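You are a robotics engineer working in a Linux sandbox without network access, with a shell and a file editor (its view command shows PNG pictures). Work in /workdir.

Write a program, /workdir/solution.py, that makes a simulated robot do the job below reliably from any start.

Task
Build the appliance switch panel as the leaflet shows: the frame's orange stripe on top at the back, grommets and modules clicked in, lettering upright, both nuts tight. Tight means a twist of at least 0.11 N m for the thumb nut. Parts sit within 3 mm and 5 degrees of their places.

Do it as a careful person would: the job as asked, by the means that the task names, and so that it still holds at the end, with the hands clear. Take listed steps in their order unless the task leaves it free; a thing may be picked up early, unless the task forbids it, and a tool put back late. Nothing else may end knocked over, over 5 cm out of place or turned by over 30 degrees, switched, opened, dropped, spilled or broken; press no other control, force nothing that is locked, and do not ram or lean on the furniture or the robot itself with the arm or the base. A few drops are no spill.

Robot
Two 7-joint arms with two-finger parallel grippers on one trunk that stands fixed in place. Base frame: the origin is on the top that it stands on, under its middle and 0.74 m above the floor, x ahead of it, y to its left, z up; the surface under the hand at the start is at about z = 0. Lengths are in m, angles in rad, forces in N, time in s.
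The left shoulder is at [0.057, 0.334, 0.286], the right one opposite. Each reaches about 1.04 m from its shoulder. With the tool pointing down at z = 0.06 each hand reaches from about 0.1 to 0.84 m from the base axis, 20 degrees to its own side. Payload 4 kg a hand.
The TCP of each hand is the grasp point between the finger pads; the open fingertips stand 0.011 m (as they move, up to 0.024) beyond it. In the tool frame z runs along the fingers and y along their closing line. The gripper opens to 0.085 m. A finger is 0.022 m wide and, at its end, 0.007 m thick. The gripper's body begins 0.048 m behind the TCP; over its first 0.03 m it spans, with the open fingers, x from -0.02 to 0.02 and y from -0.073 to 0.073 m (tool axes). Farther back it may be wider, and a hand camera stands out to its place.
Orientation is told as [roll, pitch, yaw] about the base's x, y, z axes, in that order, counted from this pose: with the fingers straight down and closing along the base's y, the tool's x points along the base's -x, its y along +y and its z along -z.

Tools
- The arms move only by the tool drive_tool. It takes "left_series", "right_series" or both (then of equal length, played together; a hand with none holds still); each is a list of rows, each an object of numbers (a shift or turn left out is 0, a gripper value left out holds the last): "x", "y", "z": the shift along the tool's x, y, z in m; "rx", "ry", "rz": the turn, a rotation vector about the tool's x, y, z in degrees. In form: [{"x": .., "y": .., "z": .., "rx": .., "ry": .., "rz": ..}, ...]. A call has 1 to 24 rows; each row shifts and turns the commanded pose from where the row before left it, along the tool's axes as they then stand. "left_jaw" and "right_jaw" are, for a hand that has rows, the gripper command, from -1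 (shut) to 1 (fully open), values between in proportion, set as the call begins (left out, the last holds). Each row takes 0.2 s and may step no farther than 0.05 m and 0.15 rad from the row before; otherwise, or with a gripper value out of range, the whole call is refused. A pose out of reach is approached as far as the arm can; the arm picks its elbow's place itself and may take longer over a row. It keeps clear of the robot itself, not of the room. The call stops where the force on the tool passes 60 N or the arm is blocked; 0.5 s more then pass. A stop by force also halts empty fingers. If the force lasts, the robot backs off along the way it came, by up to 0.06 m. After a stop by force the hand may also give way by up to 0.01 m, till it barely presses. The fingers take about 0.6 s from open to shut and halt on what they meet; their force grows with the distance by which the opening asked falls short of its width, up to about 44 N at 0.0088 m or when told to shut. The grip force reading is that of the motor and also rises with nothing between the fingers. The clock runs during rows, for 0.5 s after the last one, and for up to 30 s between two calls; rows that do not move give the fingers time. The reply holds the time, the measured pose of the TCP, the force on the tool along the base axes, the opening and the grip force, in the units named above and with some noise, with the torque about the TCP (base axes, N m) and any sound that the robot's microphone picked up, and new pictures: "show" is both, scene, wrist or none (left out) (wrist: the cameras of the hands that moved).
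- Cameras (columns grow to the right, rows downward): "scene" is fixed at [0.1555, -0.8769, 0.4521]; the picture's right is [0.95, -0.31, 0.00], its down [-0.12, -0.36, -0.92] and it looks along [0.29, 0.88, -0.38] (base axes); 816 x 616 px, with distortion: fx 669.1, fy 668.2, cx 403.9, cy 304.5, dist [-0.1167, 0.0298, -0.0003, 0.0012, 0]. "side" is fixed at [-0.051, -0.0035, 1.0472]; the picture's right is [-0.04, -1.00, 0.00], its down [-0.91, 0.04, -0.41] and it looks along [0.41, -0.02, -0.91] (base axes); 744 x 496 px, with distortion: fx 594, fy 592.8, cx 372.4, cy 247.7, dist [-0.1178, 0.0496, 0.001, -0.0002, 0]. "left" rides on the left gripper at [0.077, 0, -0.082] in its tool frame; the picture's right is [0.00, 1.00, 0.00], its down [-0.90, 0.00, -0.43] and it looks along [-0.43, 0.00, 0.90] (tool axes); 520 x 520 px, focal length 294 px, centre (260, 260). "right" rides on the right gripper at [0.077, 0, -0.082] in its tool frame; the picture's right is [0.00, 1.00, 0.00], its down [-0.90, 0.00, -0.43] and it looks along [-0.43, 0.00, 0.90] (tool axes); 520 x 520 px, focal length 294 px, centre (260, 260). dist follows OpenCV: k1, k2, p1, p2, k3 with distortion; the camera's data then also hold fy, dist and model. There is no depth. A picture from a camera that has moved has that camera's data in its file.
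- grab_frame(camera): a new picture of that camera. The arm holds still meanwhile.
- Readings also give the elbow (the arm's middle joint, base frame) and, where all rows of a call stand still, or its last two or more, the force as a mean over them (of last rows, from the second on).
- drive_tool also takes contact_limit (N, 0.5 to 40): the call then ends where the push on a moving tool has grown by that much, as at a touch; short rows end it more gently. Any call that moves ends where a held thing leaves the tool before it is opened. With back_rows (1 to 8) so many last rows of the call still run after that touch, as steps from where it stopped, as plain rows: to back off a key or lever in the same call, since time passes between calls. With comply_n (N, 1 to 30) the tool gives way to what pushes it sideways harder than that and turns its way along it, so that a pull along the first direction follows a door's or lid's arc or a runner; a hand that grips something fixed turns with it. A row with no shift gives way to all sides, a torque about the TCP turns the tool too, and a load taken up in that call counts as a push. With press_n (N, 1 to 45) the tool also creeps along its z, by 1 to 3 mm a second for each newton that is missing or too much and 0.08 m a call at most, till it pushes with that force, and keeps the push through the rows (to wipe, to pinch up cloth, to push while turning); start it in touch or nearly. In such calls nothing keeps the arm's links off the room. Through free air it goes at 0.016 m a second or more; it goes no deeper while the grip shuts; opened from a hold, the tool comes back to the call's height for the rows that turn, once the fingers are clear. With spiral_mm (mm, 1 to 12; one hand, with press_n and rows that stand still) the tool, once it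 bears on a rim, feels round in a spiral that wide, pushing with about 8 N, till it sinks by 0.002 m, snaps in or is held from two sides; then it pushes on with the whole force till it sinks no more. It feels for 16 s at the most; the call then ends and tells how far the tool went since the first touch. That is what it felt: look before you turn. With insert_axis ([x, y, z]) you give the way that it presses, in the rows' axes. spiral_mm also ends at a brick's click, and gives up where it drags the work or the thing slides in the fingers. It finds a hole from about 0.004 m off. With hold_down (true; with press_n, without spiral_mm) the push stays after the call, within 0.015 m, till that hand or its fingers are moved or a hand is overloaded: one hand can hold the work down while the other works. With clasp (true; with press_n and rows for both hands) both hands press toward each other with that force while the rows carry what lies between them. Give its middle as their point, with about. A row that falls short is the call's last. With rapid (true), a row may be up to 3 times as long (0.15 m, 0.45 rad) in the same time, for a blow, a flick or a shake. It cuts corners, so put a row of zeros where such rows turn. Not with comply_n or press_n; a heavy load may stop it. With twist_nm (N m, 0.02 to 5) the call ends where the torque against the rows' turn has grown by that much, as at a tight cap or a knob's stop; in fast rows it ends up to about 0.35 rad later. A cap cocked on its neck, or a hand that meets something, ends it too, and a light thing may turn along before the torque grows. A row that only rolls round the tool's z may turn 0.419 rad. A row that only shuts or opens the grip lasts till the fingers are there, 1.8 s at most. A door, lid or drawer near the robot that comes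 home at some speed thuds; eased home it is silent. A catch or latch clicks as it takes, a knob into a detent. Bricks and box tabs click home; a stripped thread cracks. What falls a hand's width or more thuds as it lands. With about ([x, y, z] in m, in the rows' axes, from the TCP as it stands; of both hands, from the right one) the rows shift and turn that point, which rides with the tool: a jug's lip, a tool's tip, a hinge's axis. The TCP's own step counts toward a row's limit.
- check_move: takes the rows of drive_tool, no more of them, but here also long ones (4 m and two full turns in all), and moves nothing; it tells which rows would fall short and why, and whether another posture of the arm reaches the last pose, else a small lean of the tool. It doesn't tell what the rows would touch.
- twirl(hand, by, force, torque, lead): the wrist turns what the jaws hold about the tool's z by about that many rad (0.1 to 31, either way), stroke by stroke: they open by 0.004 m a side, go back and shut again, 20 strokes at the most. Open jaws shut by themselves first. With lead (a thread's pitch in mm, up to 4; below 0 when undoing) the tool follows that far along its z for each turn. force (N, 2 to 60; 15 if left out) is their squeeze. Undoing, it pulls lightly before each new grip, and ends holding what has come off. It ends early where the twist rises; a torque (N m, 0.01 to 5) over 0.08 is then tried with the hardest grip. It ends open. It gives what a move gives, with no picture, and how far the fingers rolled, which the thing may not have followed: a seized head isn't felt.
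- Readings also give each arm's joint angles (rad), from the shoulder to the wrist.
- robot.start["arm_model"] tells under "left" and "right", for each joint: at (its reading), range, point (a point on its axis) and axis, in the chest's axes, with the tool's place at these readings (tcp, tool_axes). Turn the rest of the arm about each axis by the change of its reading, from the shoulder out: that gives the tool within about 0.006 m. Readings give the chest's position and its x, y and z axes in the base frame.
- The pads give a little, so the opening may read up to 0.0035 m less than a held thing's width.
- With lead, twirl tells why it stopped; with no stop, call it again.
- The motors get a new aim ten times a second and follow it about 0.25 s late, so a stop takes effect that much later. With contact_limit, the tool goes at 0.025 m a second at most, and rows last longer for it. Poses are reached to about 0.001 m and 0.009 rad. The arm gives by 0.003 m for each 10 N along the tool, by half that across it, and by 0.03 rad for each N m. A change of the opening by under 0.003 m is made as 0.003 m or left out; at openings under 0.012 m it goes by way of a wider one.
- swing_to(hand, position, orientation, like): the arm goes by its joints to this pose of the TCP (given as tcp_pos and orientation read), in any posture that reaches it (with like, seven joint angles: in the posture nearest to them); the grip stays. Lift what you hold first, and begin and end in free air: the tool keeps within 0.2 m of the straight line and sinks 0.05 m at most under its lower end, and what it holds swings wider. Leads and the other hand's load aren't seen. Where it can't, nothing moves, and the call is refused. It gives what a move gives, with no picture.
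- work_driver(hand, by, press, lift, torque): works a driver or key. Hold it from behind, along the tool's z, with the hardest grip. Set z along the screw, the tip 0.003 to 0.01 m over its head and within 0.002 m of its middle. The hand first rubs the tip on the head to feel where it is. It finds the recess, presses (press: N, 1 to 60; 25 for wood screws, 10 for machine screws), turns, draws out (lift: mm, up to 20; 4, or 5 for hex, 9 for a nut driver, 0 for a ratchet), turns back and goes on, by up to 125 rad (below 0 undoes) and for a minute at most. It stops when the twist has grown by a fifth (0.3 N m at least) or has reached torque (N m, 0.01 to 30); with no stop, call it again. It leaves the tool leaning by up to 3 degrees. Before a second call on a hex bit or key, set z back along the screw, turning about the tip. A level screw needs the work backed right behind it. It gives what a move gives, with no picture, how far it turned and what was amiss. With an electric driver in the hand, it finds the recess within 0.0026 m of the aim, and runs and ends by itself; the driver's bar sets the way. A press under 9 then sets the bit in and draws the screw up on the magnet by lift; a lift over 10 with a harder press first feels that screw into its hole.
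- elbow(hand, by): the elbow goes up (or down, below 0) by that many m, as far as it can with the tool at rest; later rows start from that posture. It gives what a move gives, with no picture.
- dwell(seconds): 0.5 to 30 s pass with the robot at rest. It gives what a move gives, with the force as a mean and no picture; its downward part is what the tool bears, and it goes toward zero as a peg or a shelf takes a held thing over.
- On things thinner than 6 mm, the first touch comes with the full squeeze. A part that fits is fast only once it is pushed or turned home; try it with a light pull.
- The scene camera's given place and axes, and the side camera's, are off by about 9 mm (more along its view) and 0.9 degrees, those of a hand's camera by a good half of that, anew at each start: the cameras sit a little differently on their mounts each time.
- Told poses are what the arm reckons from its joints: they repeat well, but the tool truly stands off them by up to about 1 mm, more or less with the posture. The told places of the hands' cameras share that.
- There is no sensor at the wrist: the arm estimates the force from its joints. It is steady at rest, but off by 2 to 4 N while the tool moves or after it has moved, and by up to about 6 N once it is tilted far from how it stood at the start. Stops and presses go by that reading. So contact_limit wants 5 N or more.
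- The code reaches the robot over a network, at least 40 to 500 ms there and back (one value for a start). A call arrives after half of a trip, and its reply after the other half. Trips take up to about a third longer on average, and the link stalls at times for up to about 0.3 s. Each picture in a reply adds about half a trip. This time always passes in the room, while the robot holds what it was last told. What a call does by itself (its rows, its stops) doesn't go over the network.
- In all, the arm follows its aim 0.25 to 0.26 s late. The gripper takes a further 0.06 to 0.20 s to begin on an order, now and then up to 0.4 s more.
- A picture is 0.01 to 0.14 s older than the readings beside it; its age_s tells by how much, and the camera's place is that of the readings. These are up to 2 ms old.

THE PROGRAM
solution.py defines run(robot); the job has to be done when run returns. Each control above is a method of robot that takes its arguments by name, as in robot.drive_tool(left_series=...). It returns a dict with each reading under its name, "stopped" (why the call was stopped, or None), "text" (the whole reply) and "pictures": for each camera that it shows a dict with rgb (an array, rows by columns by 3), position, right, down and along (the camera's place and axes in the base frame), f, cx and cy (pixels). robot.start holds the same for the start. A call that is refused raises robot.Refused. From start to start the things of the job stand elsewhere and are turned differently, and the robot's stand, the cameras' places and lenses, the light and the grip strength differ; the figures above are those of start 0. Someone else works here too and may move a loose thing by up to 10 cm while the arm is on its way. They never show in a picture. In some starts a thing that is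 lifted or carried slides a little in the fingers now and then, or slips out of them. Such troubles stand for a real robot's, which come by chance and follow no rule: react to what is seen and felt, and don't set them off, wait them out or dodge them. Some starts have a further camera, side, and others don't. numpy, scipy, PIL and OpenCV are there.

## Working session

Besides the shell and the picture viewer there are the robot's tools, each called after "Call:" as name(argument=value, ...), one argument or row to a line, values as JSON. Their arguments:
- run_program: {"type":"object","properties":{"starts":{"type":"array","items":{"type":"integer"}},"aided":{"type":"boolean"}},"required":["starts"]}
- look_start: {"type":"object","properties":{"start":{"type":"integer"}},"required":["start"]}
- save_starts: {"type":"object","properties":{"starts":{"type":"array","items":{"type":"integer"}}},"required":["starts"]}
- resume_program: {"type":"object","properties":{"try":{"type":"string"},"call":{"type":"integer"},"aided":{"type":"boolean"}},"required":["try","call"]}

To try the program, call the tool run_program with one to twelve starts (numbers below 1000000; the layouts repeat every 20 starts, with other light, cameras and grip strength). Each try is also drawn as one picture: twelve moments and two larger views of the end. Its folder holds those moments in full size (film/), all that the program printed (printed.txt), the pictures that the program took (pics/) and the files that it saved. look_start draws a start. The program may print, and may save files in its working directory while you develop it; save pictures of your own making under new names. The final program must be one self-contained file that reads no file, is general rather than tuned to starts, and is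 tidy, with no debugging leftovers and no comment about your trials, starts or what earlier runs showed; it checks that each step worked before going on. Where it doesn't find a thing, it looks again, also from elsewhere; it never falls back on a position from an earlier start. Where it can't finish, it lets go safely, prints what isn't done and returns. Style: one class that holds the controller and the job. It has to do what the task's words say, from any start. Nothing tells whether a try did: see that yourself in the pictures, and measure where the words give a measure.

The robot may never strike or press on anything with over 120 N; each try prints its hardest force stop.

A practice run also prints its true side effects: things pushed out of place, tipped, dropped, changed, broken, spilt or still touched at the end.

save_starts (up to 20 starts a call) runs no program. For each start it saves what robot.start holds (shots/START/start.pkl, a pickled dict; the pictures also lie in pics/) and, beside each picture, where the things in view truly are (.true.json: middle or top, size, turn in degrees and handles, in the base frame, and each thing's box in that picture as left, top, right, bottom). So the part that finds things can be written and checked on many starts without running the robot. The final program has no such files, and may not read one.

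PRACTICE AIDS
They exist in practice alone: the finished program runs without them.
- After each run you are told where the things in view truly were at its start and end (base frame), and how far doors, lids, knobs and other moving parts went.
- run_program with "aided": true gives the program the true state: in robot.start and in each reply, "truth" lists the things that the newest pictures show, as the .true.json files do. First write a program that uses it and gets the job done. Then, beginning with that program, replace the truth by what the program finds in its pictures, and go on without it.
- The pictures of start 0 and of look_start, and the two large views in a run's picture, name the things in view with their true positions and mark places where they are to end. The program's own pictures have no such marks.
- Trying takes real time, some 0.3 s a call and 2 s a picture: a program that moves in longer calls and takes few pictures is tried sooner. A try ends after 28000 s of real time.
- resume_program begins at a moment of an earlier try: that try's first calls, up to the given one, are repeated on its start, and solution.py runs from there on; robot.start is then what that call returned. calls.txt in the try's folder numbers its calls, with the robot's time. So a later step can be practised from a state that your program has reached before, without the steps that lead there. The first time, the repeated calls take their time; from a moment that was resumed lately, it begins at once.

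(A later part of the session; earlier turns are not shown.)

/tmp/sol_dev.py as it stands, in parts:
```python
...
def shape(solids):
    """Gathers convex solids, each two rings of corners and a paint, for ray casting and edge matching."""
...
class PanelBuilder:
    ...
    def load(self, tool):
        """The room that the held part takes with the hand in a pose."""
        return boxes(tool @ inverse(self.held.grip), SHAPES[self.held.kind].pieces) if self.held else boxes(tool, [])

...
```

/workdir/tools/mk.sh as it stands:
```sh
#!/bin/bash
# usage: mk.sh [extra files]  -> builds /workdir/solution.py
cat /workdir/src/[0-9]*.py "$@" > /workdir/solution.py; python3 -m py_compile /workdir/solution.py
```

```bash
cd /workdir; export OMP_NUM_THREADS=1; cat > tools/extremes.py <<'E'
import pickle, numpy as np, cv2
rows=[]
for n in [213]+list(range(300,420)):
    s=pickle.load(open(f'shots/{n}/start.pkl','rb'))
    for h in ('left','right'):
        rgb=s['pictures'][h]['rgb'].astype(np.float32)
        g=rgb.mean(2)
        med=np.median(rgb.reshape(-1,3),0)
        # noise: residual vs median filter in flat areas
        res=g-cv2.GaussianBlur(g,(0,0),2.0)
        noise=1.4826*np.median(np.abs(res))
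        gs=cv2.GaussianBlur(g,(0,0),0.5)
        gx=np.hypot(cv2.Sobel(gs,cv2.CV_32F,1,0),cv2.Sobel(gs,cv2.CV_32F,0,1))
        gs2=cv2.GaussianBlur(g,(0,0),2.5)
        gx2=np.hypot(cv2.Sobel(gs2,cv2.CV_32F,1,0),cv2.Sobel(gs2,cv2.CV_32F,0,1))
        m=gx2>np.percentile(gx2,99)
        sharp=np.percentile(gx[m],90)/np.percentile(gx2[m],90)
        sat=(rgb.max(2)>=254).mean()
        rows.append((n,h,med.mean(),np.log(med[0]/med[2]),np.log(med[1]**2/med[0]/med[2]),noise,noise/med.mean(),sharp,sat))
names=['bright','r/b','g','noise','relnoise','sharp','sat']
for i,nm in enumerate(names):
    r=sorted(rows,key=lambda r:r[2+i])
    print(nm,'low',[(x[0],x[1][0],round(float(x[2+i]),3)) for x in r[:5]])
    print(nm,'high',[(x[0],x[1][0],round(float(x[2+i]),3)) for x in r[::-1][:5]],'median',round(float(r[len(r)//2][2+i]),3))
E
python3 tools/extremes.py
python3 - <<'E'
import pickle, numpy as np, cv2
ims=[]
for n in [213]+list(range(300,311)):
    s=pickle.load(open(f'/workdir/shots/{n}/start.pkl','rb'))
    ims.append(cv2.resize(s['pictures']['left']['rgb'],(390,390),interpolation=cv2.INTER_AREA))
im=np.vstack([np.hstack(ims[i:i+4]) for i in range(0,12,4)])
cv2.imwrite('/workdir/view/a.png',im[...,::-1])
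E
```

```text
bright low [(329, 'l', 75.333), (370, 'l', 76.0), (363, 'l', 80.667), (334, 'r', 84.0), (318, 'l', 86.0)]
bright high [(406, 'l', 150.333), (410, 'l', 149.333), (354, 'l', 148.667), (403, 'l', 148.333), (309, 'r', 147.667)] median 112.0
r/b low [(324, 'l', 0.095), (414, 'r', 0.115), (316, 'l', 0.121), (408, 'r', 0.153), (326, 'l', 0.165)]
r/b high [(329, 'l', 0.653), (409, 'l', 0.63), (318, 'r', 0.585), (407, 'r', 0.544), (305, 'r', 0.523)] median 0.327
g low [(330, 'r', 0.017), (408, 'l', 0.019), (303, 'l', 0.019), (303, 'r', 0.021), (407, 'r', 0.024)]
g high [(409, 'l', 0.212), (347, 'r', 0.181), (349, 'l', 0.181), (340, 'r', 0.173), (329, 'l', 0.171)] median 0.093
noise low [(307, 'l', 0.977), (335, 'l', 1.004), (301, 'l', 1.021), (387, 'l', 1.054), (331, 'l', 1.07)]
noise high [(375, 'r', 3.513), (410, 'l', 3.399), (302, 'r', 3.357), (374, 'r', 3.329), (327, 'r', 3.327)] median 1.883
relnoise low [(331, 'l', 0.008), (362, 'l', 0.009), (300, 'l', 0.009), (307, 'l', 0.009), (387, 'l', 0.009)]
relnoise high [(338, 'r', 0.034), (329, 'l', 0.034), (346, 'r', 0.034), (363, 'l', 0.034), (366, 'r', 0.033)] median 0.017
sharp low [(406, 'l', 2.121), (399, 'l', 2.163), (416, 'r', 2.194), (391, 'r', 2.211), (309, 'r', 2.212)]
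sharp high [(378, 'r', 3.616), (338, 'r', 3.585), (329, 'l', 3.546), (392, 'r', 3.529), (213, 'r', 3.523)] median 2.872
sat low [(213, 'l', 0.0), (301, 'l', 0.0), (301, 'r', 0.0), (302, 'l', 0.0), (302, 'r', 0.0)]
sat high [(318, 'r', 0.054), (339, 'r', 0.048), (403, 'l', 0.037), (407, 'r', 0.031), (307, 'r', 0.031)] median 0.0
```

View /workdir/view/a.png

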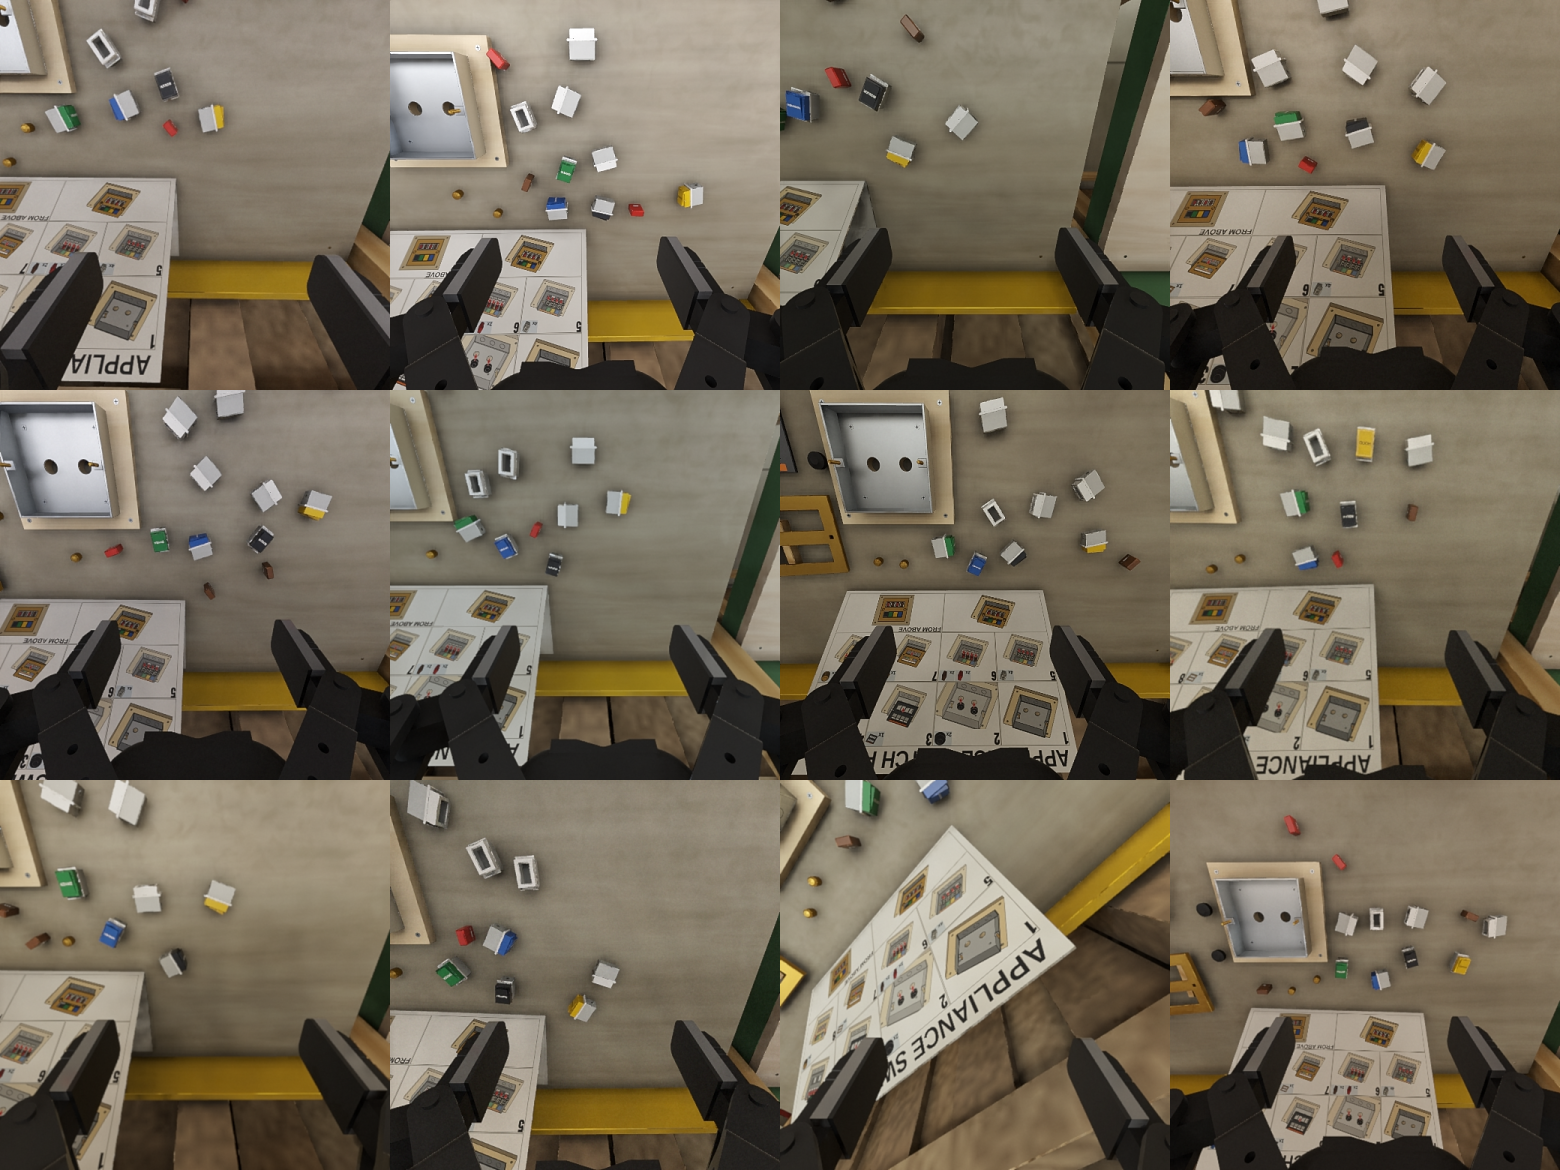

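```bash
cd /workdir; export OMP_NUM_THREADS=1; cat > tools/extremes2.py <<'E'
import pickle, numpy as np, cv2
rows=[]
for n in [213]+list(range(300,420)):
    s=pickle.load(open(f'shots/{n}/start.pkl','rb'))
    for h in ('left','right'):
        rgb=cv2.GaussianBlur(s['pictures'][h]['rgb'].astype(np.float32),(0,0),1.2)
        g=rgb.mean(2); med=np.median(g[:260])
        dark=((g<0.3*med)&(np.ptp(rgb,axis=2)<10)).astype(np.uint8)
        dark=cv2.morphologyEx(dark,cv2.MORPH_OPEN,np.ones((9,9),np.uint8))
        k,lab=cv2.connectedComponents(dark)
        out=[]
        for side in (slice(0,200),slice(320,520)):
            ids=[i for i in np.unique(lab[470:,side]) if i]
            if not ids: out=None;break
            i=max(ids,key=lambda i:(lab[:,side]==i).sum())
            ys,xs=np.nonzero(lab[:,side]==i); xs=xs+side.start
            m=ys<ys.min()+25
            out.append((xs[m].max() if side.start==0 else xs[m].min(),ys.min()))
        if out: rows.append((n,h[0],int(out[1][0]-out[0][0]),int((out[1][0]+out[0][0])/2),int((out[0][1]+out[1][1])/2),int(out[0][1]-out[1][1])))
for i,nm in enumerate(['sep','mid','top','tilt']):
    r=sorted(rows,key=lambda r:r[2+i])
    print(nm,'low',r[:8]); print(nm,'high',r[::-1][:8],'median',r[len(r)//2][2+i])
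E
python3 tools/extremes2.py
```

```text
sep low [(343, 'l', 169, 283, 412, 86), (304, 'l', 181, 229, 423, -88), (394, 'l', 186, 292, 399, 65), (387, 'l', 194, 223, 418, -95), (416, 'l', 200, 268, 311, 1), (370, 'r', 202, 261, 326, -4), (325, 'l', 203, 255, 321, 1), (303, 'l', 204, 261, 312, 2)]
sep high [(400, 'l', 493, 251, 432, -37), (409, 'l', 492, 265, 452, 1), (381, 'l', 484, 258, 453, -5), (332, 'l', 482, 259, 446, -21), (407, 'r', 481, 255, 437, -29), (403, 'r', 479, 261, 420, 7), (318, 'r', 478, 264, 437, 45), (401, 'r', 475, 246, 438, -21)] median 259
mid low [(373, 'r', 364, 197, 404, 63), (373, 'l', 321, 218, 366, 42), (401, 'l', 356, 219, 399, 4), (322, 'l', 336, 220, 405, 41), (387, 'l', 194, 223, 418, -95), (358, 'r', 318, 224, 370, 66), (361, 'l', 336, 224, 375, 84), (314, 'r', 408, 228, 457, -52)]
mid high [(317, 'r', 261, 329, 439, 70), (327, 'r', 389, 319, 416, -31), (326, 'l', 329, 316, 376, -83), (345, 'r', 382, 312, 407, -31), (347, 'r', 372, 303, 396, -28), (328, 'l', 408, 300, 418, -38), (396, 'r', 314, 295, 388, -91), (412, 'r', 362, 293, 407, -32)] median 257
top low [(301, 'l', 224, 257, 307, -1), (301, 'r', 211, 259, 308, -1), (341, 'r', 212, 252, 309, -3), (369, 'r', 241, 246, 311, 2), (416, 'l', 200, 268, 311, 1), (303, 'l', 204, 261, 312, 2), (359, 'r', 231, 257, 312, -2), (370, 'l', 219, 261, 312, 2)]
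top high [(346, 'l', 347, 232, 476, -2), (347, 'l', 475, 273, 465, 0), (404, 'r', 399, 270, 462, -79), (314, 'r', 408, 228, 457, -52), (381, 'l', 484, 258, 453, -5), (409, 'l', 492, 265, 452, 1), (332, 'l', 482, 259, 446, -21), (351, 'l', 461, 276, 443, -31)] median 360
tilt low [(387, 'l', 194, 223, 418, -95), (396, 'r', 314, 295, 388, -91), (409, 'r', 284, 276, 392, -89), (304, 'l', 181, 229, 423, -88), (326, 'l', 329, 316, 376, -83), (404, 'r', 399, 270, 462, -79), (335, 'l', 279, 270, 360, -76), (364, 'r', 322, 293, 378, -70)]
tilt high [(323, 'l', 304, 238, 361, 88), (307, 'l', 300, 252, 365, 87), (343, 'l', 169, 283, 412, 86), (320, 'l', 291, 228, 382, 86), (361, 'l', 336, 224, 375, 84), (388, 'l', 284, 239, 361, 80), (383, 'l', 269, 236, 368, 76), (360, 'l', 270, 235, 377, 76)] median 1
```

```bash
cd /workdir; export OMP_NUM_THREADS=1; cat > tools/extremes2.py <<'E'
import pickle, numpy as np, cv2
def gray(n,h):
    s=pickle.load(open(f'shots/{n}/start.pkl','rb'))
    g=cv2.GaussianBlur(s['pictures'][h]['rgb'].astype(np.float32).mean(2),(0,0),1.5)
    return np.minimum(g/np.median(g[:260]),0.8).astype(np.float32)
ref=gray(301,'left')
# the left finger's tip lies near (135,330), the right one's near (380,330)
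T=[ref[295:385,85:160],ref[295:385,355:430]]
rows=[]
for n in [213]+list(range(300,420)):
    for h in ('left','right'):
        g=gray(n,h); out=[]
        for t,(a,b) in zip(T,((0,250),(270,520))):
            best=(-1,)
            for sc in (0.85,0.92,1,1.08,1.17,1.27,1.38):
                tt=cv2.resize(t,None,fx=sc,fy=sc)
                r=cv2.matchTemplate(g[250:,a:b],tt,cv2.TM_CCOEFF_NORMED)
                _,mx,_,loc=cv2.minMaxLoc(r)
                if mx>best[0]: best=(mx,a+loc[0]+tt.shape[1]/2,250+loc[1]+tt.shape[0]/2)
            out.append(best)
        if min(out[0][0],out[1][0])>0.75: rows.append((n,h[0],int(out[1][1]-out[0][1]),int((out[1][1]+out[0][1])/2),int((out[0][2]+out[1][2])/2),int(out[0][2]-out[1][2])))
print(len(rows))
for i,nm in enumerate(['sep','mid','top','tilt']):
    r=sorted(rows,key=lambda r:r[2+i])
    print(nm,'low',r[:6]); print(nm,'high',r[::-1][:6],'median',r[len(r)//2][2+i])
E
python3 tools/extremes2.py
```

```text
62
sep low [(419, 'r', 233, 266, 329, -2), (385, 'r', 240, 262, 350, -6), (379, 'l', 241, 264, 364, 0), (304, 'l', 242, 274, 346, 6), (325, 'l', 242, 256, 348, 0), (315, 'r', 243, 274, 344, 6)]
sep high [(213, 'l', 341, 274, 378, 0), (387, 'r', 299, 251, 363, 4), (322, 'l', 294, 241, 373, -10), (384, 'r', 290, 252, 346, -1), (355, 'r', 290, 266, 365, 4), (394, 'r', 285, 264, 353, 14)] median 259
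mid low [(335, 'l', 261, 240, 341, 15), (322, 'l', 294, 241, 373, -10), (307, 'r', 266, 249, 347, 6), (326, 'r', 270, 251, 347, -3), (385, 'l', 259, 251, 368, -2), (387, 'r', 299, 251, 363, 4)]
mid high [(372, 'r', 256, 281, 346, 0), (368, 'l', 247, 280, 354, 6), (362, 'l', 257, 278, 349, 0), (309, 'r', 266, 277, 362, 6), (315, 'r', 243, 274, 344, 6), (304, 'l', 242, 274, 346, 6)] median 262
top low [(419, 'r', 233, 266, 329, -2), (366, 'l', 246, 264, 335, -1), (417, 'r', 266, 258, 336, 5), (310, 'r', 253, 256, 337, -4), (409, 'r', 254, 265, 337, 0), (301, 'l', 270, 257, 340, 0)]
top high [(213, 'l', 341, 274, 378, 0), (322, 'l', 294, 241, 373, -10), (367, 'l', 259, 255, 371, -14), (385, 'l', 259, 251, 368, -2), (355, 'r', 290, 266, 365, 4), (379, 'l', 241, 264, 364, 0)] median 350
tilt low [(367, 'l', 259, 255, 371, -14), (322, 'l', 294, 241, 373, -10), (381, 'l', 265, 260, 350, -10), (351, 'l', 258, 272, 357, -8), (379, 'r', 262, 263, 342, -7), (395, 'l', 278, 259, 362, -7)]
tilt high [(335, 'l', 261, 240, 341, 15), (394, 'r', 285, 264, 353, 14), (375, 'l', 267, 265, 355, 13), (418, 'r', 284, 262, 361, 6), (368, 'l', 247, 280, 354, 6), (333, 'l', 271, 257, 354, 6)] median -1
```

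```bash
cd /workdir; cp -r src /tmp/src_032; tools/mk.sh tools/debug.py
```

```text
(no output)
```

Call:
run_program(
  starts=[213,329,406,409,324,318,363,419,322,375,416,370],
  aided=false,
)

```text
start 213: the program ran to its end; ended at 1799 s after 819 calls; force stops 0; side effects: none; picture: runs/039_start213/film.png
truly, at the start (base frame, m): grid frame middle [0.231, -0.193, 0.018], turned -87.0 degrees; brown fuse carrier middle [0.11, 0.183, 0.016], turned -64.0 degrees; red fuse carrier middle [0.282, 0.395, 0.016], turned 51.0 degrees; brown fuse carrier middle [0.19, 0.048, 0.016], turned -43.0 degrees; red fuse carrier middle [0.463, 0.365, 0.016], turned 128.0 degrees; brass cover plate middle [0.451, -0.141, 0.017], turned -88.0 degrees; cable grommet middle [0.223, -0.023, 0.009], turned -31.0 degrees; cable grommet middle [0.321, -0.043, 0.009], turned -49.0 degrees; blue rocker module middle [0.43, 0.29, 0.012], turned 112.0 degrees; fuse module middle [0.22, 0.281, 0.012], turned -154.0 degrees; yellow rocker module middle [0.447, 0.435, 0.012], turned -76.0 degrees; fuse module middle [0.352, 0.275, 0.018], turned -59.0 degrees; green rocker module middle [0.449, 0.186, 0.012], turned -73.0 degrees; fuse module middle [0.296, 0.343, 0.018], turned -109.0 degrees; black rocker module middle [0.399, 0.363, 0.02], turned -72.0 degrees; fuse module middle [0.18, 0.403, 0.012], turned 81.0 degrees
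truly, at the end (base frame, m): grid frame middle [0.315, 0.111, 0.062], turned -91.0 degrees; brown fuse carrier middle [0.284, 0.098, 0.076], turned -90.0 degrees; red fuse carrier middle [0.284, 0.072, 0.076], turned 90.0 degrees; brown fuse carrier middle [0.284, 0.15, 0.076], turned -91.0 degrees; red fuse carrier middle [0.284, 0.124, 0.076], turned 89.0 degrees; brass cover plate middle [0.315, 0.111, 0.067], turned -90.0 degrees; cable grommet middle [0.315, 0.084, 0.024], turned 29.0 degrees; cable grommet middle [0.315, 0.136, 0.024], turned 39.0 degrees; blue rocker module middle [0.347, 0.149, 0.064], turned -91.0 degrees; fuse module middle [0.284, 0.124, 0.062], turned -91.0 degrees; yellow rocker module middle [0.346, 0.123, 0.064], turned -90.0 degrees; fuse module middle [0.285, 0.15, 0.062], turned -91.0 degrees; green rocker module middle [0.346, 0.097, 0.064], turned -91.0 degrees; fuse module middle [0.284, 0.072, 0.062], turned -90.0 degrees; black rocker module middle [0.346, 0.071, 0.064], turned -91.0 degrees; fuse module middle [0.284, 0.098, 0.062], turned 90.0 degrees
fitted 18

start 329: the program ran to its end; ended at 1828 s after 948 calls; force stops 0; side effects: none; picture: runs/039_start329/film.png
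truly, at the start (base frame, m): grid frame middle [0.446, -0.294, 0.018], turned -51.0 degrees; brown fuse carrier middle [0.339, 0.104, 0.016], turned -170.0 degrees; red fuse carrier middle [-0.075, 0.093, 0.016], turned -101.0 degrees; brown fuse carrier middle [0.214, 0.035, 0.016], turned 3.0 degrees; red fuse carrier middle [0.208, 0.315, 0.016], turned -23.0 degrees; brass cover plate middle [0.562, -0.138, 0.017], turned -45.0 degrees; cable grommet middle [0.375, -0.188, 0.009], turned 167.0 degrees; cable grommet middle [0.324, -0.225, 0.009], turned -57.0 degrees; blue rocker module middle [0.265, 0.238, 0.012], turned -147.0 degrees; fuse module middle [0.102, 0.041, 0.012], turned -57.0 degrees; yellow rocker module middle [0.012, 0.195, 0.02], turned -37.0 degrees; fuse module middle [0.13, 0.114, 0.018], turned -44.0 degrees; green rocker module middle [0.283, 0.137, 0.012], turned -104.0 degrees; fuse module middle [0.097, 0.165, 0.012], turned 126.0 degrees; black rocker module middle [0.149, 0.199, 0.02], turned -35.0 degrees; fuse module middle [0.033, 0.111, 0.012], turned 95.0 degrees
truly, at the end (base frame, m): grid frame middle [0.286, -0.053, 0.062], turned -45.0 degrees; brown fuse carrier middle [0.237, -0.047, 0.076], turned 135.0 degrees; red fuse carrier middle [0.256, -0.065, 0.076], turned 135.0 degrees; brown fuse carrier middle [0.273, -0.084, 0.076], turned -46.0 degrees; red fuse carrier middle [0.291, -0.102, 0.076], turned -45.0 degrees; brass cover plate middle [0.287, -0.053, 0.067], turned -45.0 degrees; cable grommet middle [0.268, -0.035, 0.024], turned 121.0 degrees; cable grommet middle [0.305, -0.071, 0.024], turned -101.0 degrees; blue rocker module middle [0.281, -0.003, 0.064], turned -45.0 degrees; fuse module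 middle [0.292, -0.102, 0.062], turned 135.0 degrees; yellow rocker module middle [0.299, -0.022, 0.064], turned -45.0 degrees; fuse module middle [0.237, -0.047, 0.062], turned -45.0 degrees; green rocker module middle [0.317, -0.04, 0.064], turned -45.0 degrees; fuse module middle [0.255, -0.065, 0.062], turned -45.0 degrees; black rocker module middle [0.336, -0.059, 0.064], turned -45.0 degrees; fuse module middle [0.273, -0.084, 0.062], turned 135.0 degrees
fitted 18

start 406: the program ran to its end; ended at 1660 s after 836 calls; force stops 0; side effects: none; picture: runs/039_start406/film.png
truly, at the start (base frame, m): grid frame middle [0.312, -0.333, 0.018], turned -84.0 degrees; brown fuse carrier middle [0.439, 0.363, 0.016], turned 84.0 degrees; red fuse carrier middle [0.524, 0.233, 0.016], turned -65.0 degrees; brown fuse carrier middle [0.504, -0.144, 0.016], turned -37.0 degrees; red fuse carrier middle [0.21, 0.293, 0.016], turned -144.0 degrees; brass cover plate middle [0.498, -0.297, 0.017], turned -88.0 degrees; cable grommet middle [0.226, -0.186, 0.009], turned -58.0 degrees; cable grommet middle [0.376, -0.185, 0.009], turned -126.0 degrees; blue rocker module middle [0.525, 0.174, 0.012], turned -163.0 degrees; fuse module middle [0.283, 0.088, 0.012], turned 88.0 degrees; yellow rocker module middle [0.342, 0.282, 0.02], turned -95.0 degrees; fuse module middle [0.331, 0.151, 0.012], turned 169.0 degrees; green rocker module middle [0.426, 0.167, 0.012], turned -80.0 degrees; fuse module middle [0.347, 0.212, 0.018], turned -69.0 degrees; black rocker module middle [0.443, 0.256, 0.02], turned -85.0 degrees; fuse module middle [0.349, 0.364, 0.012], turned 11.0 degrees
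truly, at the end (base frame, m): grid frame middle [0.365, -0.039, 0.062], turned -91.0 degrees; brown fuse carrier middle [0.334, -0.052, 0.076], turned 90.0 degrees; red fuse carrier middle [0.334, -0.026, 0.076], turned -91.0 degrees; brown fuse carrier middle [0.334, 0.0, 0.076], turned -90.0 degrees; red fuse carrier middle [0.334, -0.078, 0.076], turned -91.0 degrees; brass cover plate middle [0.365, -0.04, 0.067], turned -90.0 degrees; cable grommet middle [0.365, -0.066, 0.025], turned -144.0 degrees; cable grommet middle [0.365, -0.014, 0.024], turned -68.0 degrees; blue rocker module middle [0.397, -0.001, 0.064], turned -91.0 degrees; fuse module middle [0.334, -0.078, 0.062], turned -91.0 degrees; yellow rocker module middle [0.396, -0.027, 0.064], turned -90.0 degrees; fuse module middle [0.334, -0.026, 0.062], turned -91.0 degrees; green rocker module middle [0.396, -0.053, 0.064], turned -90.0 degrees; fuse module middle [0.335, 0.0, 0.062], turned -90.0 degrees; black rocker module middle [0.396, -0.079, 0.064], turned -91.0 degrees; fuse module middle [0.334, -0.052, 0.062], turned -91.0 degrees
fitted 18

start 409: the program ran to its end; ended at 1946 s after 1007 calls; force stops 0; side effects: none; picture: runs/039_start409/film.png
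truly, at the start (base frame, m): grid frame middle [0.446, -0.294, 0.018], turned -51.0 degrees; brown fuse carrier middle [0.339, 0.104, 0.016], turned -170.0 degrees; red fuse carrier middle [-0.075, 0.093, 0.016], turned -101.0 degrees; brown fuse carrier middle [0.214, 0.035, 0.016], turned 3.0 degrees; red fuse carrier middle [0.208, 0.315, 0.016], turned -23.0 degrees; brass cover plate middle [0.562, -0.138, 0.017], turned -45.0 degrees; cable grommet middle [0.375, -0.188, 0.009], turned 167.0 degrees; cable grommet middle [0.324, -0.225, 0.009], turned -57.0 degrees; blue rocker module middle [0.265, 0.238, 0.012], turned -147.0 degrees; fuse module middle [0.102, 0.041, 0.012], turned -57.0 degrees; yellow rocker module middle [0.012, 0.195, 0.02], turned -37.0 degrees; fuse module middle [0.13, 0.114, 0.018], turned -44.0 degrees; green rocker module middle [0.283, 0.137, 0.012], turned -104.0 degrees; fuse module middle [0.097, 0.165, 0.012], turned 126.0 degrees; black rocker module middle [0.149, 0.199, 0.02], turned -35.0 degrees; fuse module middle [0.033, 0.111, 0.012], turned 95.0 degrees
truly, at the end (base frame, m): grid frame middle [0.287, -0.053, 0.062], turned -45.0 degrees; brown fuse carrier middle [0.237, -0.047, 0.076], turned 135.0 degrees; red fuse carrier middle [0.256, -0.065, 0.076], turned 135.0 degrees; brown fuse carrier middle [0.274, -0.084, 0.076], turned -46.0 degrees; red fuse carrier middle [0.292, -0.102, 0.076], turned -47.0 degrees; brass cover plate middle [0.287, -0.053, 0.067], turned -45.0 degrees; cable grommet middle [0.268, -0.035, 0.024], turned 123.0 degrees; cable grommet middle [0.305, -0.071, 0.024], turned -102.0 degrees; blue rocker module middle [0.281, -0.003, 0.064], turned -45.0 degrees; fuse module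 middle [0.292, -0.102, 0.062], turned 135.0 degrees; yellow rocker module middle [0.3, -0.022, 0.064], turned -45.0 degrees; fuse module middle [0.237, -0.047, 0.062], turned -45.0 degrees; green rocker module middle [0.318, -0.04, 0.064], turned -45.0 degrees; fuse module middle [0.256, -0.065, 0.062], turned -46.0 degrees; black rocker module middle [0.336, -0.058, 0.064], turned -45.0 degrees; fuse module middle [0.274, -0.084, 0.062], turned -45.0 degrees
fitted 18

start 324: the program ran to its end; ended at 1607 s after 819 calls; force stops 0; side effects: none; picture: runs/039_start324/film.png
truly, at the start (base frame, m): grid frame middle [0.287, -0.204, 0.018], turned -92.0 degrees; brown fuse carrier middle [0.218, -0.043, 0.016], turned -138.0 degrees; red fuse carrier middle [0.477, 0.311, 0.016], turned -117.0 degrees; brown fuse carrier middle [0.215, 0.212, 0.016], turned 106.0 degrees; red fuse carrier middle [0.26, 0.186, 0.016], turned -176.0 degrees; brass cover plate middle [0.492, -0.192, 0.017], turned -89.0 degrees; cable grommet middle [0.167, 0.007, 0.009], turned 87.0 degrees; cable grommet middle [0.521, -0.049, 0.009], turned -178.0 degrees; blue rocker module middle [0.507, 0.253, 0.02], turned -68.0 degrees; fuse module middle [0.399, 0.221, 0.018], turned -88.0 degrees; yellow rocker module middle [0.43, 0.461, 0.012], turned -93.0 degrees; fuse module middle [0.369, 0.278, 0.018], turned -100.0 degrees; green rocker module middle [0.472, 0.185, 0.012], turned 23.0 degrees; fuse module middle [0.451, 0.37, 0.012], turned 87.0 degrees; black rocker module middle [0.545, 0.34, 0.02], turned -107.0 degrees; fuse module middle [0.351, 0.399, 0.012], turned -1.0 degrees
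truly, at the end (base frame, m): grid frame middle [0.365, 0.061, 0.062], turned -90.0 degrees; brown fuse carrier middle [0.334, 0.047, 0.076], turned -90.0 degrees; red fuse carrier middle [0.334, 0.021, 0.076], turned -90.0 degrees; brown fuse carrier middle [0.334, 0.1, 0.076], turned 91.0 degrees; red fuse carrier middle [0.334, 0.073, 0.076], turned -90.0 degrees; brass cover plate middle [0.365, 0.06, 0.067], turned -91.0 degrees; cable grommet middle [0.365, 0.034, 0.024], turned -2.0 degrees; cable grommet middle [0.365, 0.086, 0.024], turned -94.0 degrees; blue rocker module middle [0.396, 0.099, 0.064], turned -90.0 degrees; fuse module middle [0.334, 0.1, 0.062], turned -90.0 degrees; yellow rocker module middle [0.396, 0.073, 0.064], turned -90.0 degrees; fuse module middle [0.334, 0.074, 0.062], turned -90.0 degrees; green rocker module middle [0.396, 0.047, 0.064], turned -90.0 degrees; fuse module middle [0.334, 0.048, 0.062], turned 90.0 degrees; black rocker module middle [0.396, 0.021, 0.064], turned -90.0 degrees; fuse module middle [0.334, 0.022, 0.062], turned -90.0 degrees
fitted 18

start 318: the program ran to its end; ended at 1459 s after 741 calls; force stops 0; side effects: none; picture: runs/039_start318/film.png
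truly, at the start (base frame, m): grid frame middle [0.295, -0.304, 0.018], turned -118.0 degrees; brown fuse carrier middle [0.567, 0.078, 0.016], turned -24.0 degrees; red fuse carrier middle [0.142, 0.216, 0.016], turned 62.0 degrees; brown fuse carrier middle [0.267, 0.33, 0.016], turned 23.0 degrees; red fuse carrier middle [0.295, 0.239, 0.016], turned 118.0 degrees; brass cover plate middle [0.49, -0.237, 0.017], turned -95.0 degrees; cable grommet middle [0.174, -0.092, 0.009], turned 80.0 degrees; cable grommet middle [0.325, -0.13, 0.009], turned -174.0 degrees; blue rocker module middle [0.495, 0.198, 0.02], turned -81.0 degrees; fuse module middle [0.326, 0.171, 0.018], turned -97.0 degrees; yellow rocker module middle [0.488, 0.363, 0.02], turned -110.0 degrees; fuse module middle [0.429, 0.211, 0.018], turned -124.0 degrees; green rocker module middle [0.491, 0.082, 0.012], turned 45.0 degrees; fuse module middle [0.349, 0.282, 0.012], turned 7.0 degrees; black rocker module middle [0.472, 0.288, 0.012], turned -126.0 degrees; fuse module middle [0.411, 0.375, 0.012], turned 141.0 degrees
truly, at the end (base frame, m): grid frame middle [0.365, 0.011, 0.062], turned -90.0 degrees; brown fuse carrier middle [0.334, 0.05, 0.076], turned -90.0 degrees; red fuse carrier middle [0.334, -0.028, 0.076], turned 89.0 degrees; brown fuse carrier middle [0.334, -0.002, 0.076], turned 90.0 degrees; red fuse carrier middle [0.335, 0.024, 0.076], turned 90.0 degrees; brass cover plate middle [0.365, 0.011, 0.067], turned -91.0 degrees; cable grommet middle [0.365, 0.036, 0.024], turned -9.0 degrees; cable grommet middle [0.365, -0.016, 0.024], turned -151.0 degrees; blue rocker module middle [0.397, 0.05, 0.064], turned -91.0 degrees; fuse module middle [0.334, 0.024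, 0.062], turned -90.0 degrees; yellow rocker module middle [0.396, 0.024, 0.064], turned -90.0 degrees; fuse module middle [0.335, 0.05, 0.062], turned -90.0 degrees; green rocker module middle [0.396, -0.002, 0.064], turned -91.0 degrees; fuse module middle [0.334, -0.028, 0.062], turned -91.0 degrees; black rocker module middle [0.396, -0.028, 0.064], turned -91.0 degrees; fuse module middle [0.334, -0.002, 0.062], turned 89.0 degrees
fitted 18

start 363: the program ran to its end; ended at 1515 s after 821 calls; force stops 0; side effects: none; picture: runs/039_start363/film.png
truly, at the start (base frame, m): grid frame middle [0.226, -0.289, 0.018], turned -89.0 degrees; brown fuse carrier middle [0.488, 0.343, 0.016], turned -74.0 degrees; red fuse carrier middle [0.197, 0.405, 0.016], turned 9.0 degrees; brown fuse carrier middle [0.531, 0.234, 0.016], turned -56.0 degrees; red fuse carrier middle [0.449, 0.059, 0.016], turned 19.0 degrees; brass cover plate middle [0.455, -0.246, 0.017], turned -91.0 degrees; cable grommet middle [0.208, -0.162, 0.009], turned -146.0 degrees; cable grommet middle [0.314, -0.146, 0.009], turned -59.0 degrees; blue rocker module middle [0.441, 0.215, 0.012], turned 18.0 degrees; fuse module middle [0.255, 0.184, 0.012], turned 138.0 degrees; yellow rocker module middle [0.374, 0.405, 0.012], turned 166.0 degrees; fuse module middle [0.233, 0.254, 0.012], turned 9.0 degrees; green rocker module middle [0.428, 0.145, 0.02], turned -82.0 degrees; fuse module middle [0.326, 0.222, 0.012], turned 133.0 degrees; black rocker module middle [0.428, 0.319, 0.02], turned -125.0 degrees; fuse module middle [0.357, 0.322, 0.012], turned -51.0 degrees
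truly, at the end (base frame, m): grid frame middle [0.315, 0.011, 0.062], turned -91.0 degrees; brown fuse carrier middle [0.284, 0.05, 0.076], turned -91.0 degrees; red fuse carrier middle [0.283, -0.028, 0.076], turned 89.0 degrees; brown fuse carrier middle [0.284, -0.002, 0.076], turned -91.0 degrees; red fuse carrier middle [0.284, 0.024, 0.076], turned 89.0 degrees; brass cover plate middle [0.315, 0.01, 0.067], turned -90.0 degrees; cable grommet middle [0.315, -0.016, 0.024], turned -61.0 degrees; cable grommet middle [0.315, 0.036, 0.024], turned 28.0 degrees; blue rocker module middle [0.347, 0.049, 0.064], turned -90.0 degrees; fuse module middle [0.284, 0.024, 0.062], turned 89.0 degrees; yellow rocker module middle [0.346, 0.023, 0.064], turned -91.0 degrees; fuse module middle [0.284, -0.002, 0.062], turned -91.0 degrees; green rocker module middle [0.346, -0.003, 0.064], turned -91.0 degrees; fuse module middle [0.285, 0.05, 0.062], turned -90.0 degrees; black rocker module middle [0.346, -0.029, 0.064], turned -91.0 degrees; fuse module middle [0.284, -0.028, 0.062], turned -91.0 degrees
fitted 18

start 419: the program ran to its end; ended at 1917 s after 918 calls; force stops 0; side effects: none; picture: runs/039_start419/film.png
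truly, at the start (base frame, m): grid frame middle [0.213, -0.286, 0.018], turned -94.0 degrees; brown fuse carrier middle [0.113, 0.133, 0.016], turned -86.0 degrees; red fuse carrier middle [0.05, 0.209, 0.016], turned -147.0 degrees; brown fuse carrier middle [0.096, -0.026, 0.016], turned -60.0 degrees; red fuse carrier middle [0.455, 0.164, 0.016], turned 135.0 degrees; brass cover plate middle [0.404, -0.249, 0.017], turned -80.0 degrees; cable grommet middle [0.165, -0.134, 0.009], turned -140.0 degrees; cable grommet middle [0.367, -0.114, 0.009], turned -131.0 degrees; blue rocker module middle [0.43, 0.237, 0.02], turned -116.0 degrees; fuse module middle [0.228, 0.197, 0.012], turned 2.0 degrees; yellow rocker module middle [0.517, 0.343, 0.012], turned -171.0 degrees; fuse module middle [0.151, 0.244, 0.012], turned 98.0 degrees; green rocker module middle [0.373, 0.179, 0.02], turned -94.0 degrees; fuse module middle [0.283, 0.276, 0.012], turned 163.0 degrees; black rocker module middle [0.425, 0.293, 0.02], turned -92.0 degrees; fuse module middle [0.296, 0.428, 0.012], turned -11.0 degrees
truly, at the end (base frame, m): grid frame middle [0.265, 0.01, 0.062], turned -90.0 degrees; brown fuse carrier middle [0.234, 0.05, 0.076], turned -91.0 degrees; red fuse carrier middle [0.234, -0.029, 0.076], turned 89.0 degrees; brown fuse carrier middle [0.234, -0.002, 0.076], turned -90.0 degrees; red fuse carrier middle [0.235, 0.024, 0.076], turned 90.0 degrees; brass cover plate middle [0.266, 0.01, 0.067], turned -90.0 degrees; cable grommet middle [0.265, -0.016, 0.024], turned 129.0 degrees; cable grommet middle [0.265, 0.036, 0.024], turned -131.0 degrees; blue rocker module middle [0.297, 0.049, 0.064], turned -90.0 degrees; fuse module middle [0.234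, -0.002, 0.062], turned -90.0 degrees; yellow rocker module middle [0.296, 0.023, 0.064], turned -90.0 degrees; fuse module middle [0.234, 0.024, 0.062], turned 90.0 degrees; green rocker module middle [0.296, -0.003, 0.064], turned -90.0 degrees; fuse module middle [0.235, 0.05, 0.062], turned 90.0 degrees; black rocker module middle [0.296, -0.029, 0.064], turned -90.0 degrees; fuse module middle [0.234, -0.028, 0.062], turned -90.0 degrees
fitted 18

start 322: the program ran to its end; ended at 1867 s after 998 calls; force stops 0; side effects: none; picture: runs/039_start322/film.png
truly, at the start (base frame, m): grid frame middle [0.225, -0.238, 0.018], turned -85.0 degrees; brown fuse carrier middle [0.376, 0.099, 0.016], turned 35.0 degrees; red fuse carrier middle [0.189, 0.51, 0.016], turned -94.0 degrees; brown fuse carrier middle [0.139, 0.288, 0.016], turned 55.0 degrees; red fuse carrier middle [0.465, 0.23, 0.016], turned -32.0 degrees; brass cover plate middle [0.401, -0.193, 0.017], turned -93.0 degrees; cable grommet middle [0.168, -0.099, 0.009], turned 15.0 degrees; cable grommet middle [0.245, -0.13, 0.009], turned 24.0 degrees; blue rocker module middle [0.442, 0.143, 0.012], turned 87.0 degrees; fuse module middle [0.327, 0.195, 0.012], turned 19.0 degrees; yellow rocker module middle [0.448, 0.426, 0.012], turned 67.0 degrees; fuse module middle [0.247, 0.283, 0.012], turned 10.0 degrees; green rocker module middle [0.401, 0.209, 0.012], turned 9.0 degrees; fuse module middle [0.324, 0.317, 0.012], turned 147.0 degrees; black rocker module middle [0.412, 0.315, 0.012], turned 17.0 degrees; fuse module middle [0.349, 0.413, 0.012], turned 53.0 degrees
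truly, at the end (base frame, m): grid frame middle [0.265, 0.06, 0.062], turned -91.0 degrees; brown fuse carrier middle [0.234, 0.047, 0.076], turned 90.0 degrees; red fuse carrier middle [0.234, 0.022, 0.076], turned -91.0 degrees; brown fuse carrier middle [0.234, 0.099, 0.076], turned 89.0 degrees; red fuse carrier middle [0.234, 0.074, 0.076], turned -91.0 degrees; brass cover plate middle [0.265, 0.06, 0.067], turned -90.0 degrees; cable grommet middle [0.265, 0.086, 0.024], turned -78.0 degrees; cable grommet middle [0.265, 0.034, 0.024], turned 114.0 degrees; blue rocker module middle [0.297, 0.099, 0.064], turned -91.0 degrees; fuse module middle [0.234, 0.048, 0.062], turned -91.0 degrees; yellow rocker module middle [0.296, 0.073, 0.064], turned -90.0 degrees; fuse module middle [0.234, 0.074, 0.062], turned -91.0 degrees; green rocker module middle [0.296, 0.047, 0.064], turned -91.0 degrees; fuse module middle [0.235, 0.1, 0.062], turned 89.0 degrees; black rocker module middle [0.296, 0.021, 0.064], turned -91.0 degrees; fuse module middle [0.234, 0.022, 0.062], turned -90.0 degrees
fitted 18

start 375: the program ran to its end; ended at 1721 s after 948 calls; force stops 0; side effects: none; picture: runs/039_start375/film.png
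truly, at the start (base frame, m): grid frame middle [0.191, -0.181, 0.014], turned -100.0 degrees; brown fuse carrier middle [0.506, 0.181, 0.016], turned -105.0 degrees; red fuse carrier middle [0.507, 0.248, 0.016], turned 144.0 degrees; brown fuse carrier middle [0.364, -0.032, 0.016], turned 153.0 degrees; red fuse carrier middle [0.213, 0.319, 0.016], turned 169.0 degrees; brass cover plate middle [0.447, -0.148, 0.017], turned -90.0 degrees; cable grommet middle [0.093, 0.066, 0.009], turned 144.0 degrees; cable grommet middle [0.3, -0.043, 0.009], turned 91.0 degrees; blue rocker module middle [0.496, 0.31, 0.02], turned -126.0 degrees; fuse module middle [0.255, 0.261, 0.012], turned -56.0 degrees; yellow rocker module middle [0.511, 0.41, 0.02], turned -88.0 degrees; fuse module middle [0.328, 0.293, 0.012], turned -64.0 degrees; green rocker module middle [0.423, 0.292, 0.02], turned -112.0 degrees; fuse module middle [0.196, 0.393, 0.012], turned -108.0 degrees; black rocker module middle [0.432, 0.37, 0.02], turned -128.0 degrees; fuse module middle [0.359, 0.492, 0.012], turned -94.0 degrees
truly, at the end (base frame, m): grid frame middle [0.316, 0.111, 0.062], turned -90.0 degrees; brown fuse carrier middle [0.285, 0.098, 0.076], turned -90.0 degrees; red fuse carrier middle [0.285, 0.124, 0.076], turned 90.0 degrees; brown fuse carrier middle [0.284, 0.15, 0.076], turned 90.0 degrees; red fuse carrier middle [0.285, 0.072, 0.076], turned -90.0 degrees; brass cover plate middle [0.316, 0.11, 0.067], turned -90.0 degrees; cable grommet middle [0.315, 0.084, 0.024], turned 1.0 degrees; blue rocker module middle [0.347, 0.15, 0.064], turned -90.0 degrees; fuse module middle [0.285, 0.072, 0.062], turned -90.0 degrees; yellow rocker module middle [0.347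, 0.124, 0.064], turned -90.0 degrees; fuse module middle [0.285, 0.098, 0.062], turned 90.0 degrees; green rocker module middle [0.347, 0.098, 0.064], turned -90.0 degrees; fuse module middle [0.285, 0.124, 0.062], turned 90.0 degrees; black rocker module middle [0.347, 0.072, 0.064], turned -90.0 degrees; fuse module middle [0.285, 0.15, 0.062], turned 90.0 degrees; thumb nut middle [0.315, 0.05, 0.081], turned -50.0 degrees
fitted 18

start 416: the program ran to its end; ended at 1877 s after 821 calls; force stops 0; side effects: none; picture: runs/039_start416/film.png
truly, at the start (base frame, m): grid frame middle [0.319, -0.16, 0.018], turned -84.0 degrees; brown fuse carrier middle [0.219, 0.024, 0.016], turned -34.0 degrees; red fuse carrier middle [0.473, 0.068, 0.016], turned 169.0 degrees; brown fuse carrier middle [0.487, 0.129, 0.016], turned -14.0 degrees; red fuse carrier middle [0.527, 0.084, 0.016], turned -37.0 degrees; brass cover plate middle [0.497, -0.147, 0.017], turned -100.0 degrees; cable grommet middle [0.185, 0.086, 0.009], turned -36.0 degrees; cable grommet middle [0.295, -0.024, 0.009], turned 5.0 degrees; blue rocker module middle [0.545, 0.341, 0.012], turned 121.0 degrees; fuse module middle [0.333, 0.256, 0.012], turned -85.0 degrees; yellow rocker module middle [0.449, 0.47, 0.012], turned 37.0 degrees; fuse module middle [0.396, 0.312, 0.012], turned -86.0 degrees; green rocker module middle [0.471, 0.303, 0.012], turned 35.0 degrees; fuse module middle [0.247, 0.355, 0.012], turned 157.0 degrees; black rocker module middle [0.464, 0.387, 0.012], turned 149.0 degrees; fuse module middle [0.275, 0.508, 0.012], turned 104.0 degrees
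truly, at the end (base frame, m): grid frame middle [0.365, 0.111, 0.062], turned -90.0 degrees; brown fuse carrier middle [0.335, 0.15, 0.076], turned -91.0 degrees; red fuse carrier middle [0.334, 0.072, 0.076], turned 90.0 degrees; brown fuse carrier middle [0.334, 0.098, 0.076], turned -90.0 degrees; red fuse carrier middle [0.335, 0.124, 0.076], turned -91.0 degrees; brass cover plate middle [0.366, 0.111, 0.067], turned -90.0 degrees; cable grommet middle [0.365, 0.084, 0.024], turned 53.0 degrees; cable grommet middle [0.365, 0.136, 0.024], turned 34.0 degrees; blue rocker module middle [0.397, 0.15, 0.064], turned -91.0 degrees; fuse module middle [0.334, 0.098, 0.062], turned -90.0 degrees; yellow rocker module middle [0.397, 0.124, 0.064], turned -91.0 degrees; fuse module middle [0.335, 0.15, 0.062], turned -90.0 degrees; green rocker module middle [0.396, 0.098, 0.064], turned -91.0 degrees; fuse module middle [0.335, 0.124, 0.062], turned 89.0 degrees; black rocker module middle [0.396, 0.072, 0.064], turned -91.0 degrees; fuse module middle [0.334, 0.072, 0.062], turned -90.0 degrees
fitted 18

start 370: the program ran to its end; ended at 1471 s after 680 calls; force stops 0; side effects: none; picture: runs/039_start370/film.png
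truly, at the start (base frame, m): grid frame middle [0.301, -0.366, 0.018], turned -94.0 degrees; brown fuse carrier middle [0.527, -0.138, 0.016], turned 175.0 degrees; red fuse carrier middle [0.271, 0.046, 0.016], turned 130.0 degrees; brown fuse carrier middle [0.365, 0.295, 0.016], turned -22.0 degrees; red fuse carrier middle [0.216, -0.03, 0.016], turned -73.0 degrees; brass cover plate middle [0.518, -0.35, 0.017], turned -85.0 degrees; cable grommet middle [0.352, -0.225, 0.009], turned -28.0 degrees; cable grommet middle [0.448, -0.224, 0.009], turned -116.0 degrees; blue rocker module middle [0.505, 0.123, 0.012], turned 104.0 degrees; fuse module middle [0.38, 0.054, 0.012], turned -108.0 degrees; yellow rocker module middle [0.464, 0.291, 0.02], turned -103.0 degrees; fuse module middle [0.369, 0.113, 0.018], turned -88.0 degrees; green rocker module middle [0.474, 0.04, 0.02], turned -96.0 degrees; fuse module middle [0.368, 0.191, 0.012], turned 79.0 degrees; black rocker module middle [0.449, 0.184, 0.02], turned -72.0 degrees; fuse module middle [0.387, 0.351, 0.012], turned 99.0 degrees
truly, at the end (base frame, m): grid frame middle [0.365, -0.09, 0.062], turned -90.0 degrees; brown fuse carrier middle [0.334, -0.103, 0.076], turned 90.0 degrees; red fuse carrier middle [0.334, -0.129, 0.076], turned 90.0 degrees; brown fuse carrier middle [0.334, -0.051, 0.076], turned -90.0 degrees; red fuse carrier middle [0.334, -0.077, 0.076], turned -90.0 degrees; brass cover plate middle [0.366, -0.09, 0.067], turned -90.0 degrees; blue rocker module middle [0.396, -0.051, 0.064], turned -90.0 degrees; fuse module middle [0.334, -0.103, 0.062], turned -90.0 degrees; yellow rocker module middle [0.396, -0.077, 0.064], turned -90.0 degrees; fuse module middle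 [0.334, -0.051, 0.062], turned -90.0 degrees; green rocker module middle [0.396, -0.103, 0.064], turned -90.0 degrees; fuse module middle [0.334, -0.077, 0.062], turned 90.0 degrees; black rocker module middle [0.396, -0.129, 0.064], turned -90.0 degrees; fuse module middle [0.334, -0.129, 0.062], turned 90.0 degrees; thumb nut middle [0.365, -0.029, 0.081], turned 157.0 degrees; thumb nut middle [0.365, -0.151, 0.081], turned 92.0 degrees
fitted 18
```

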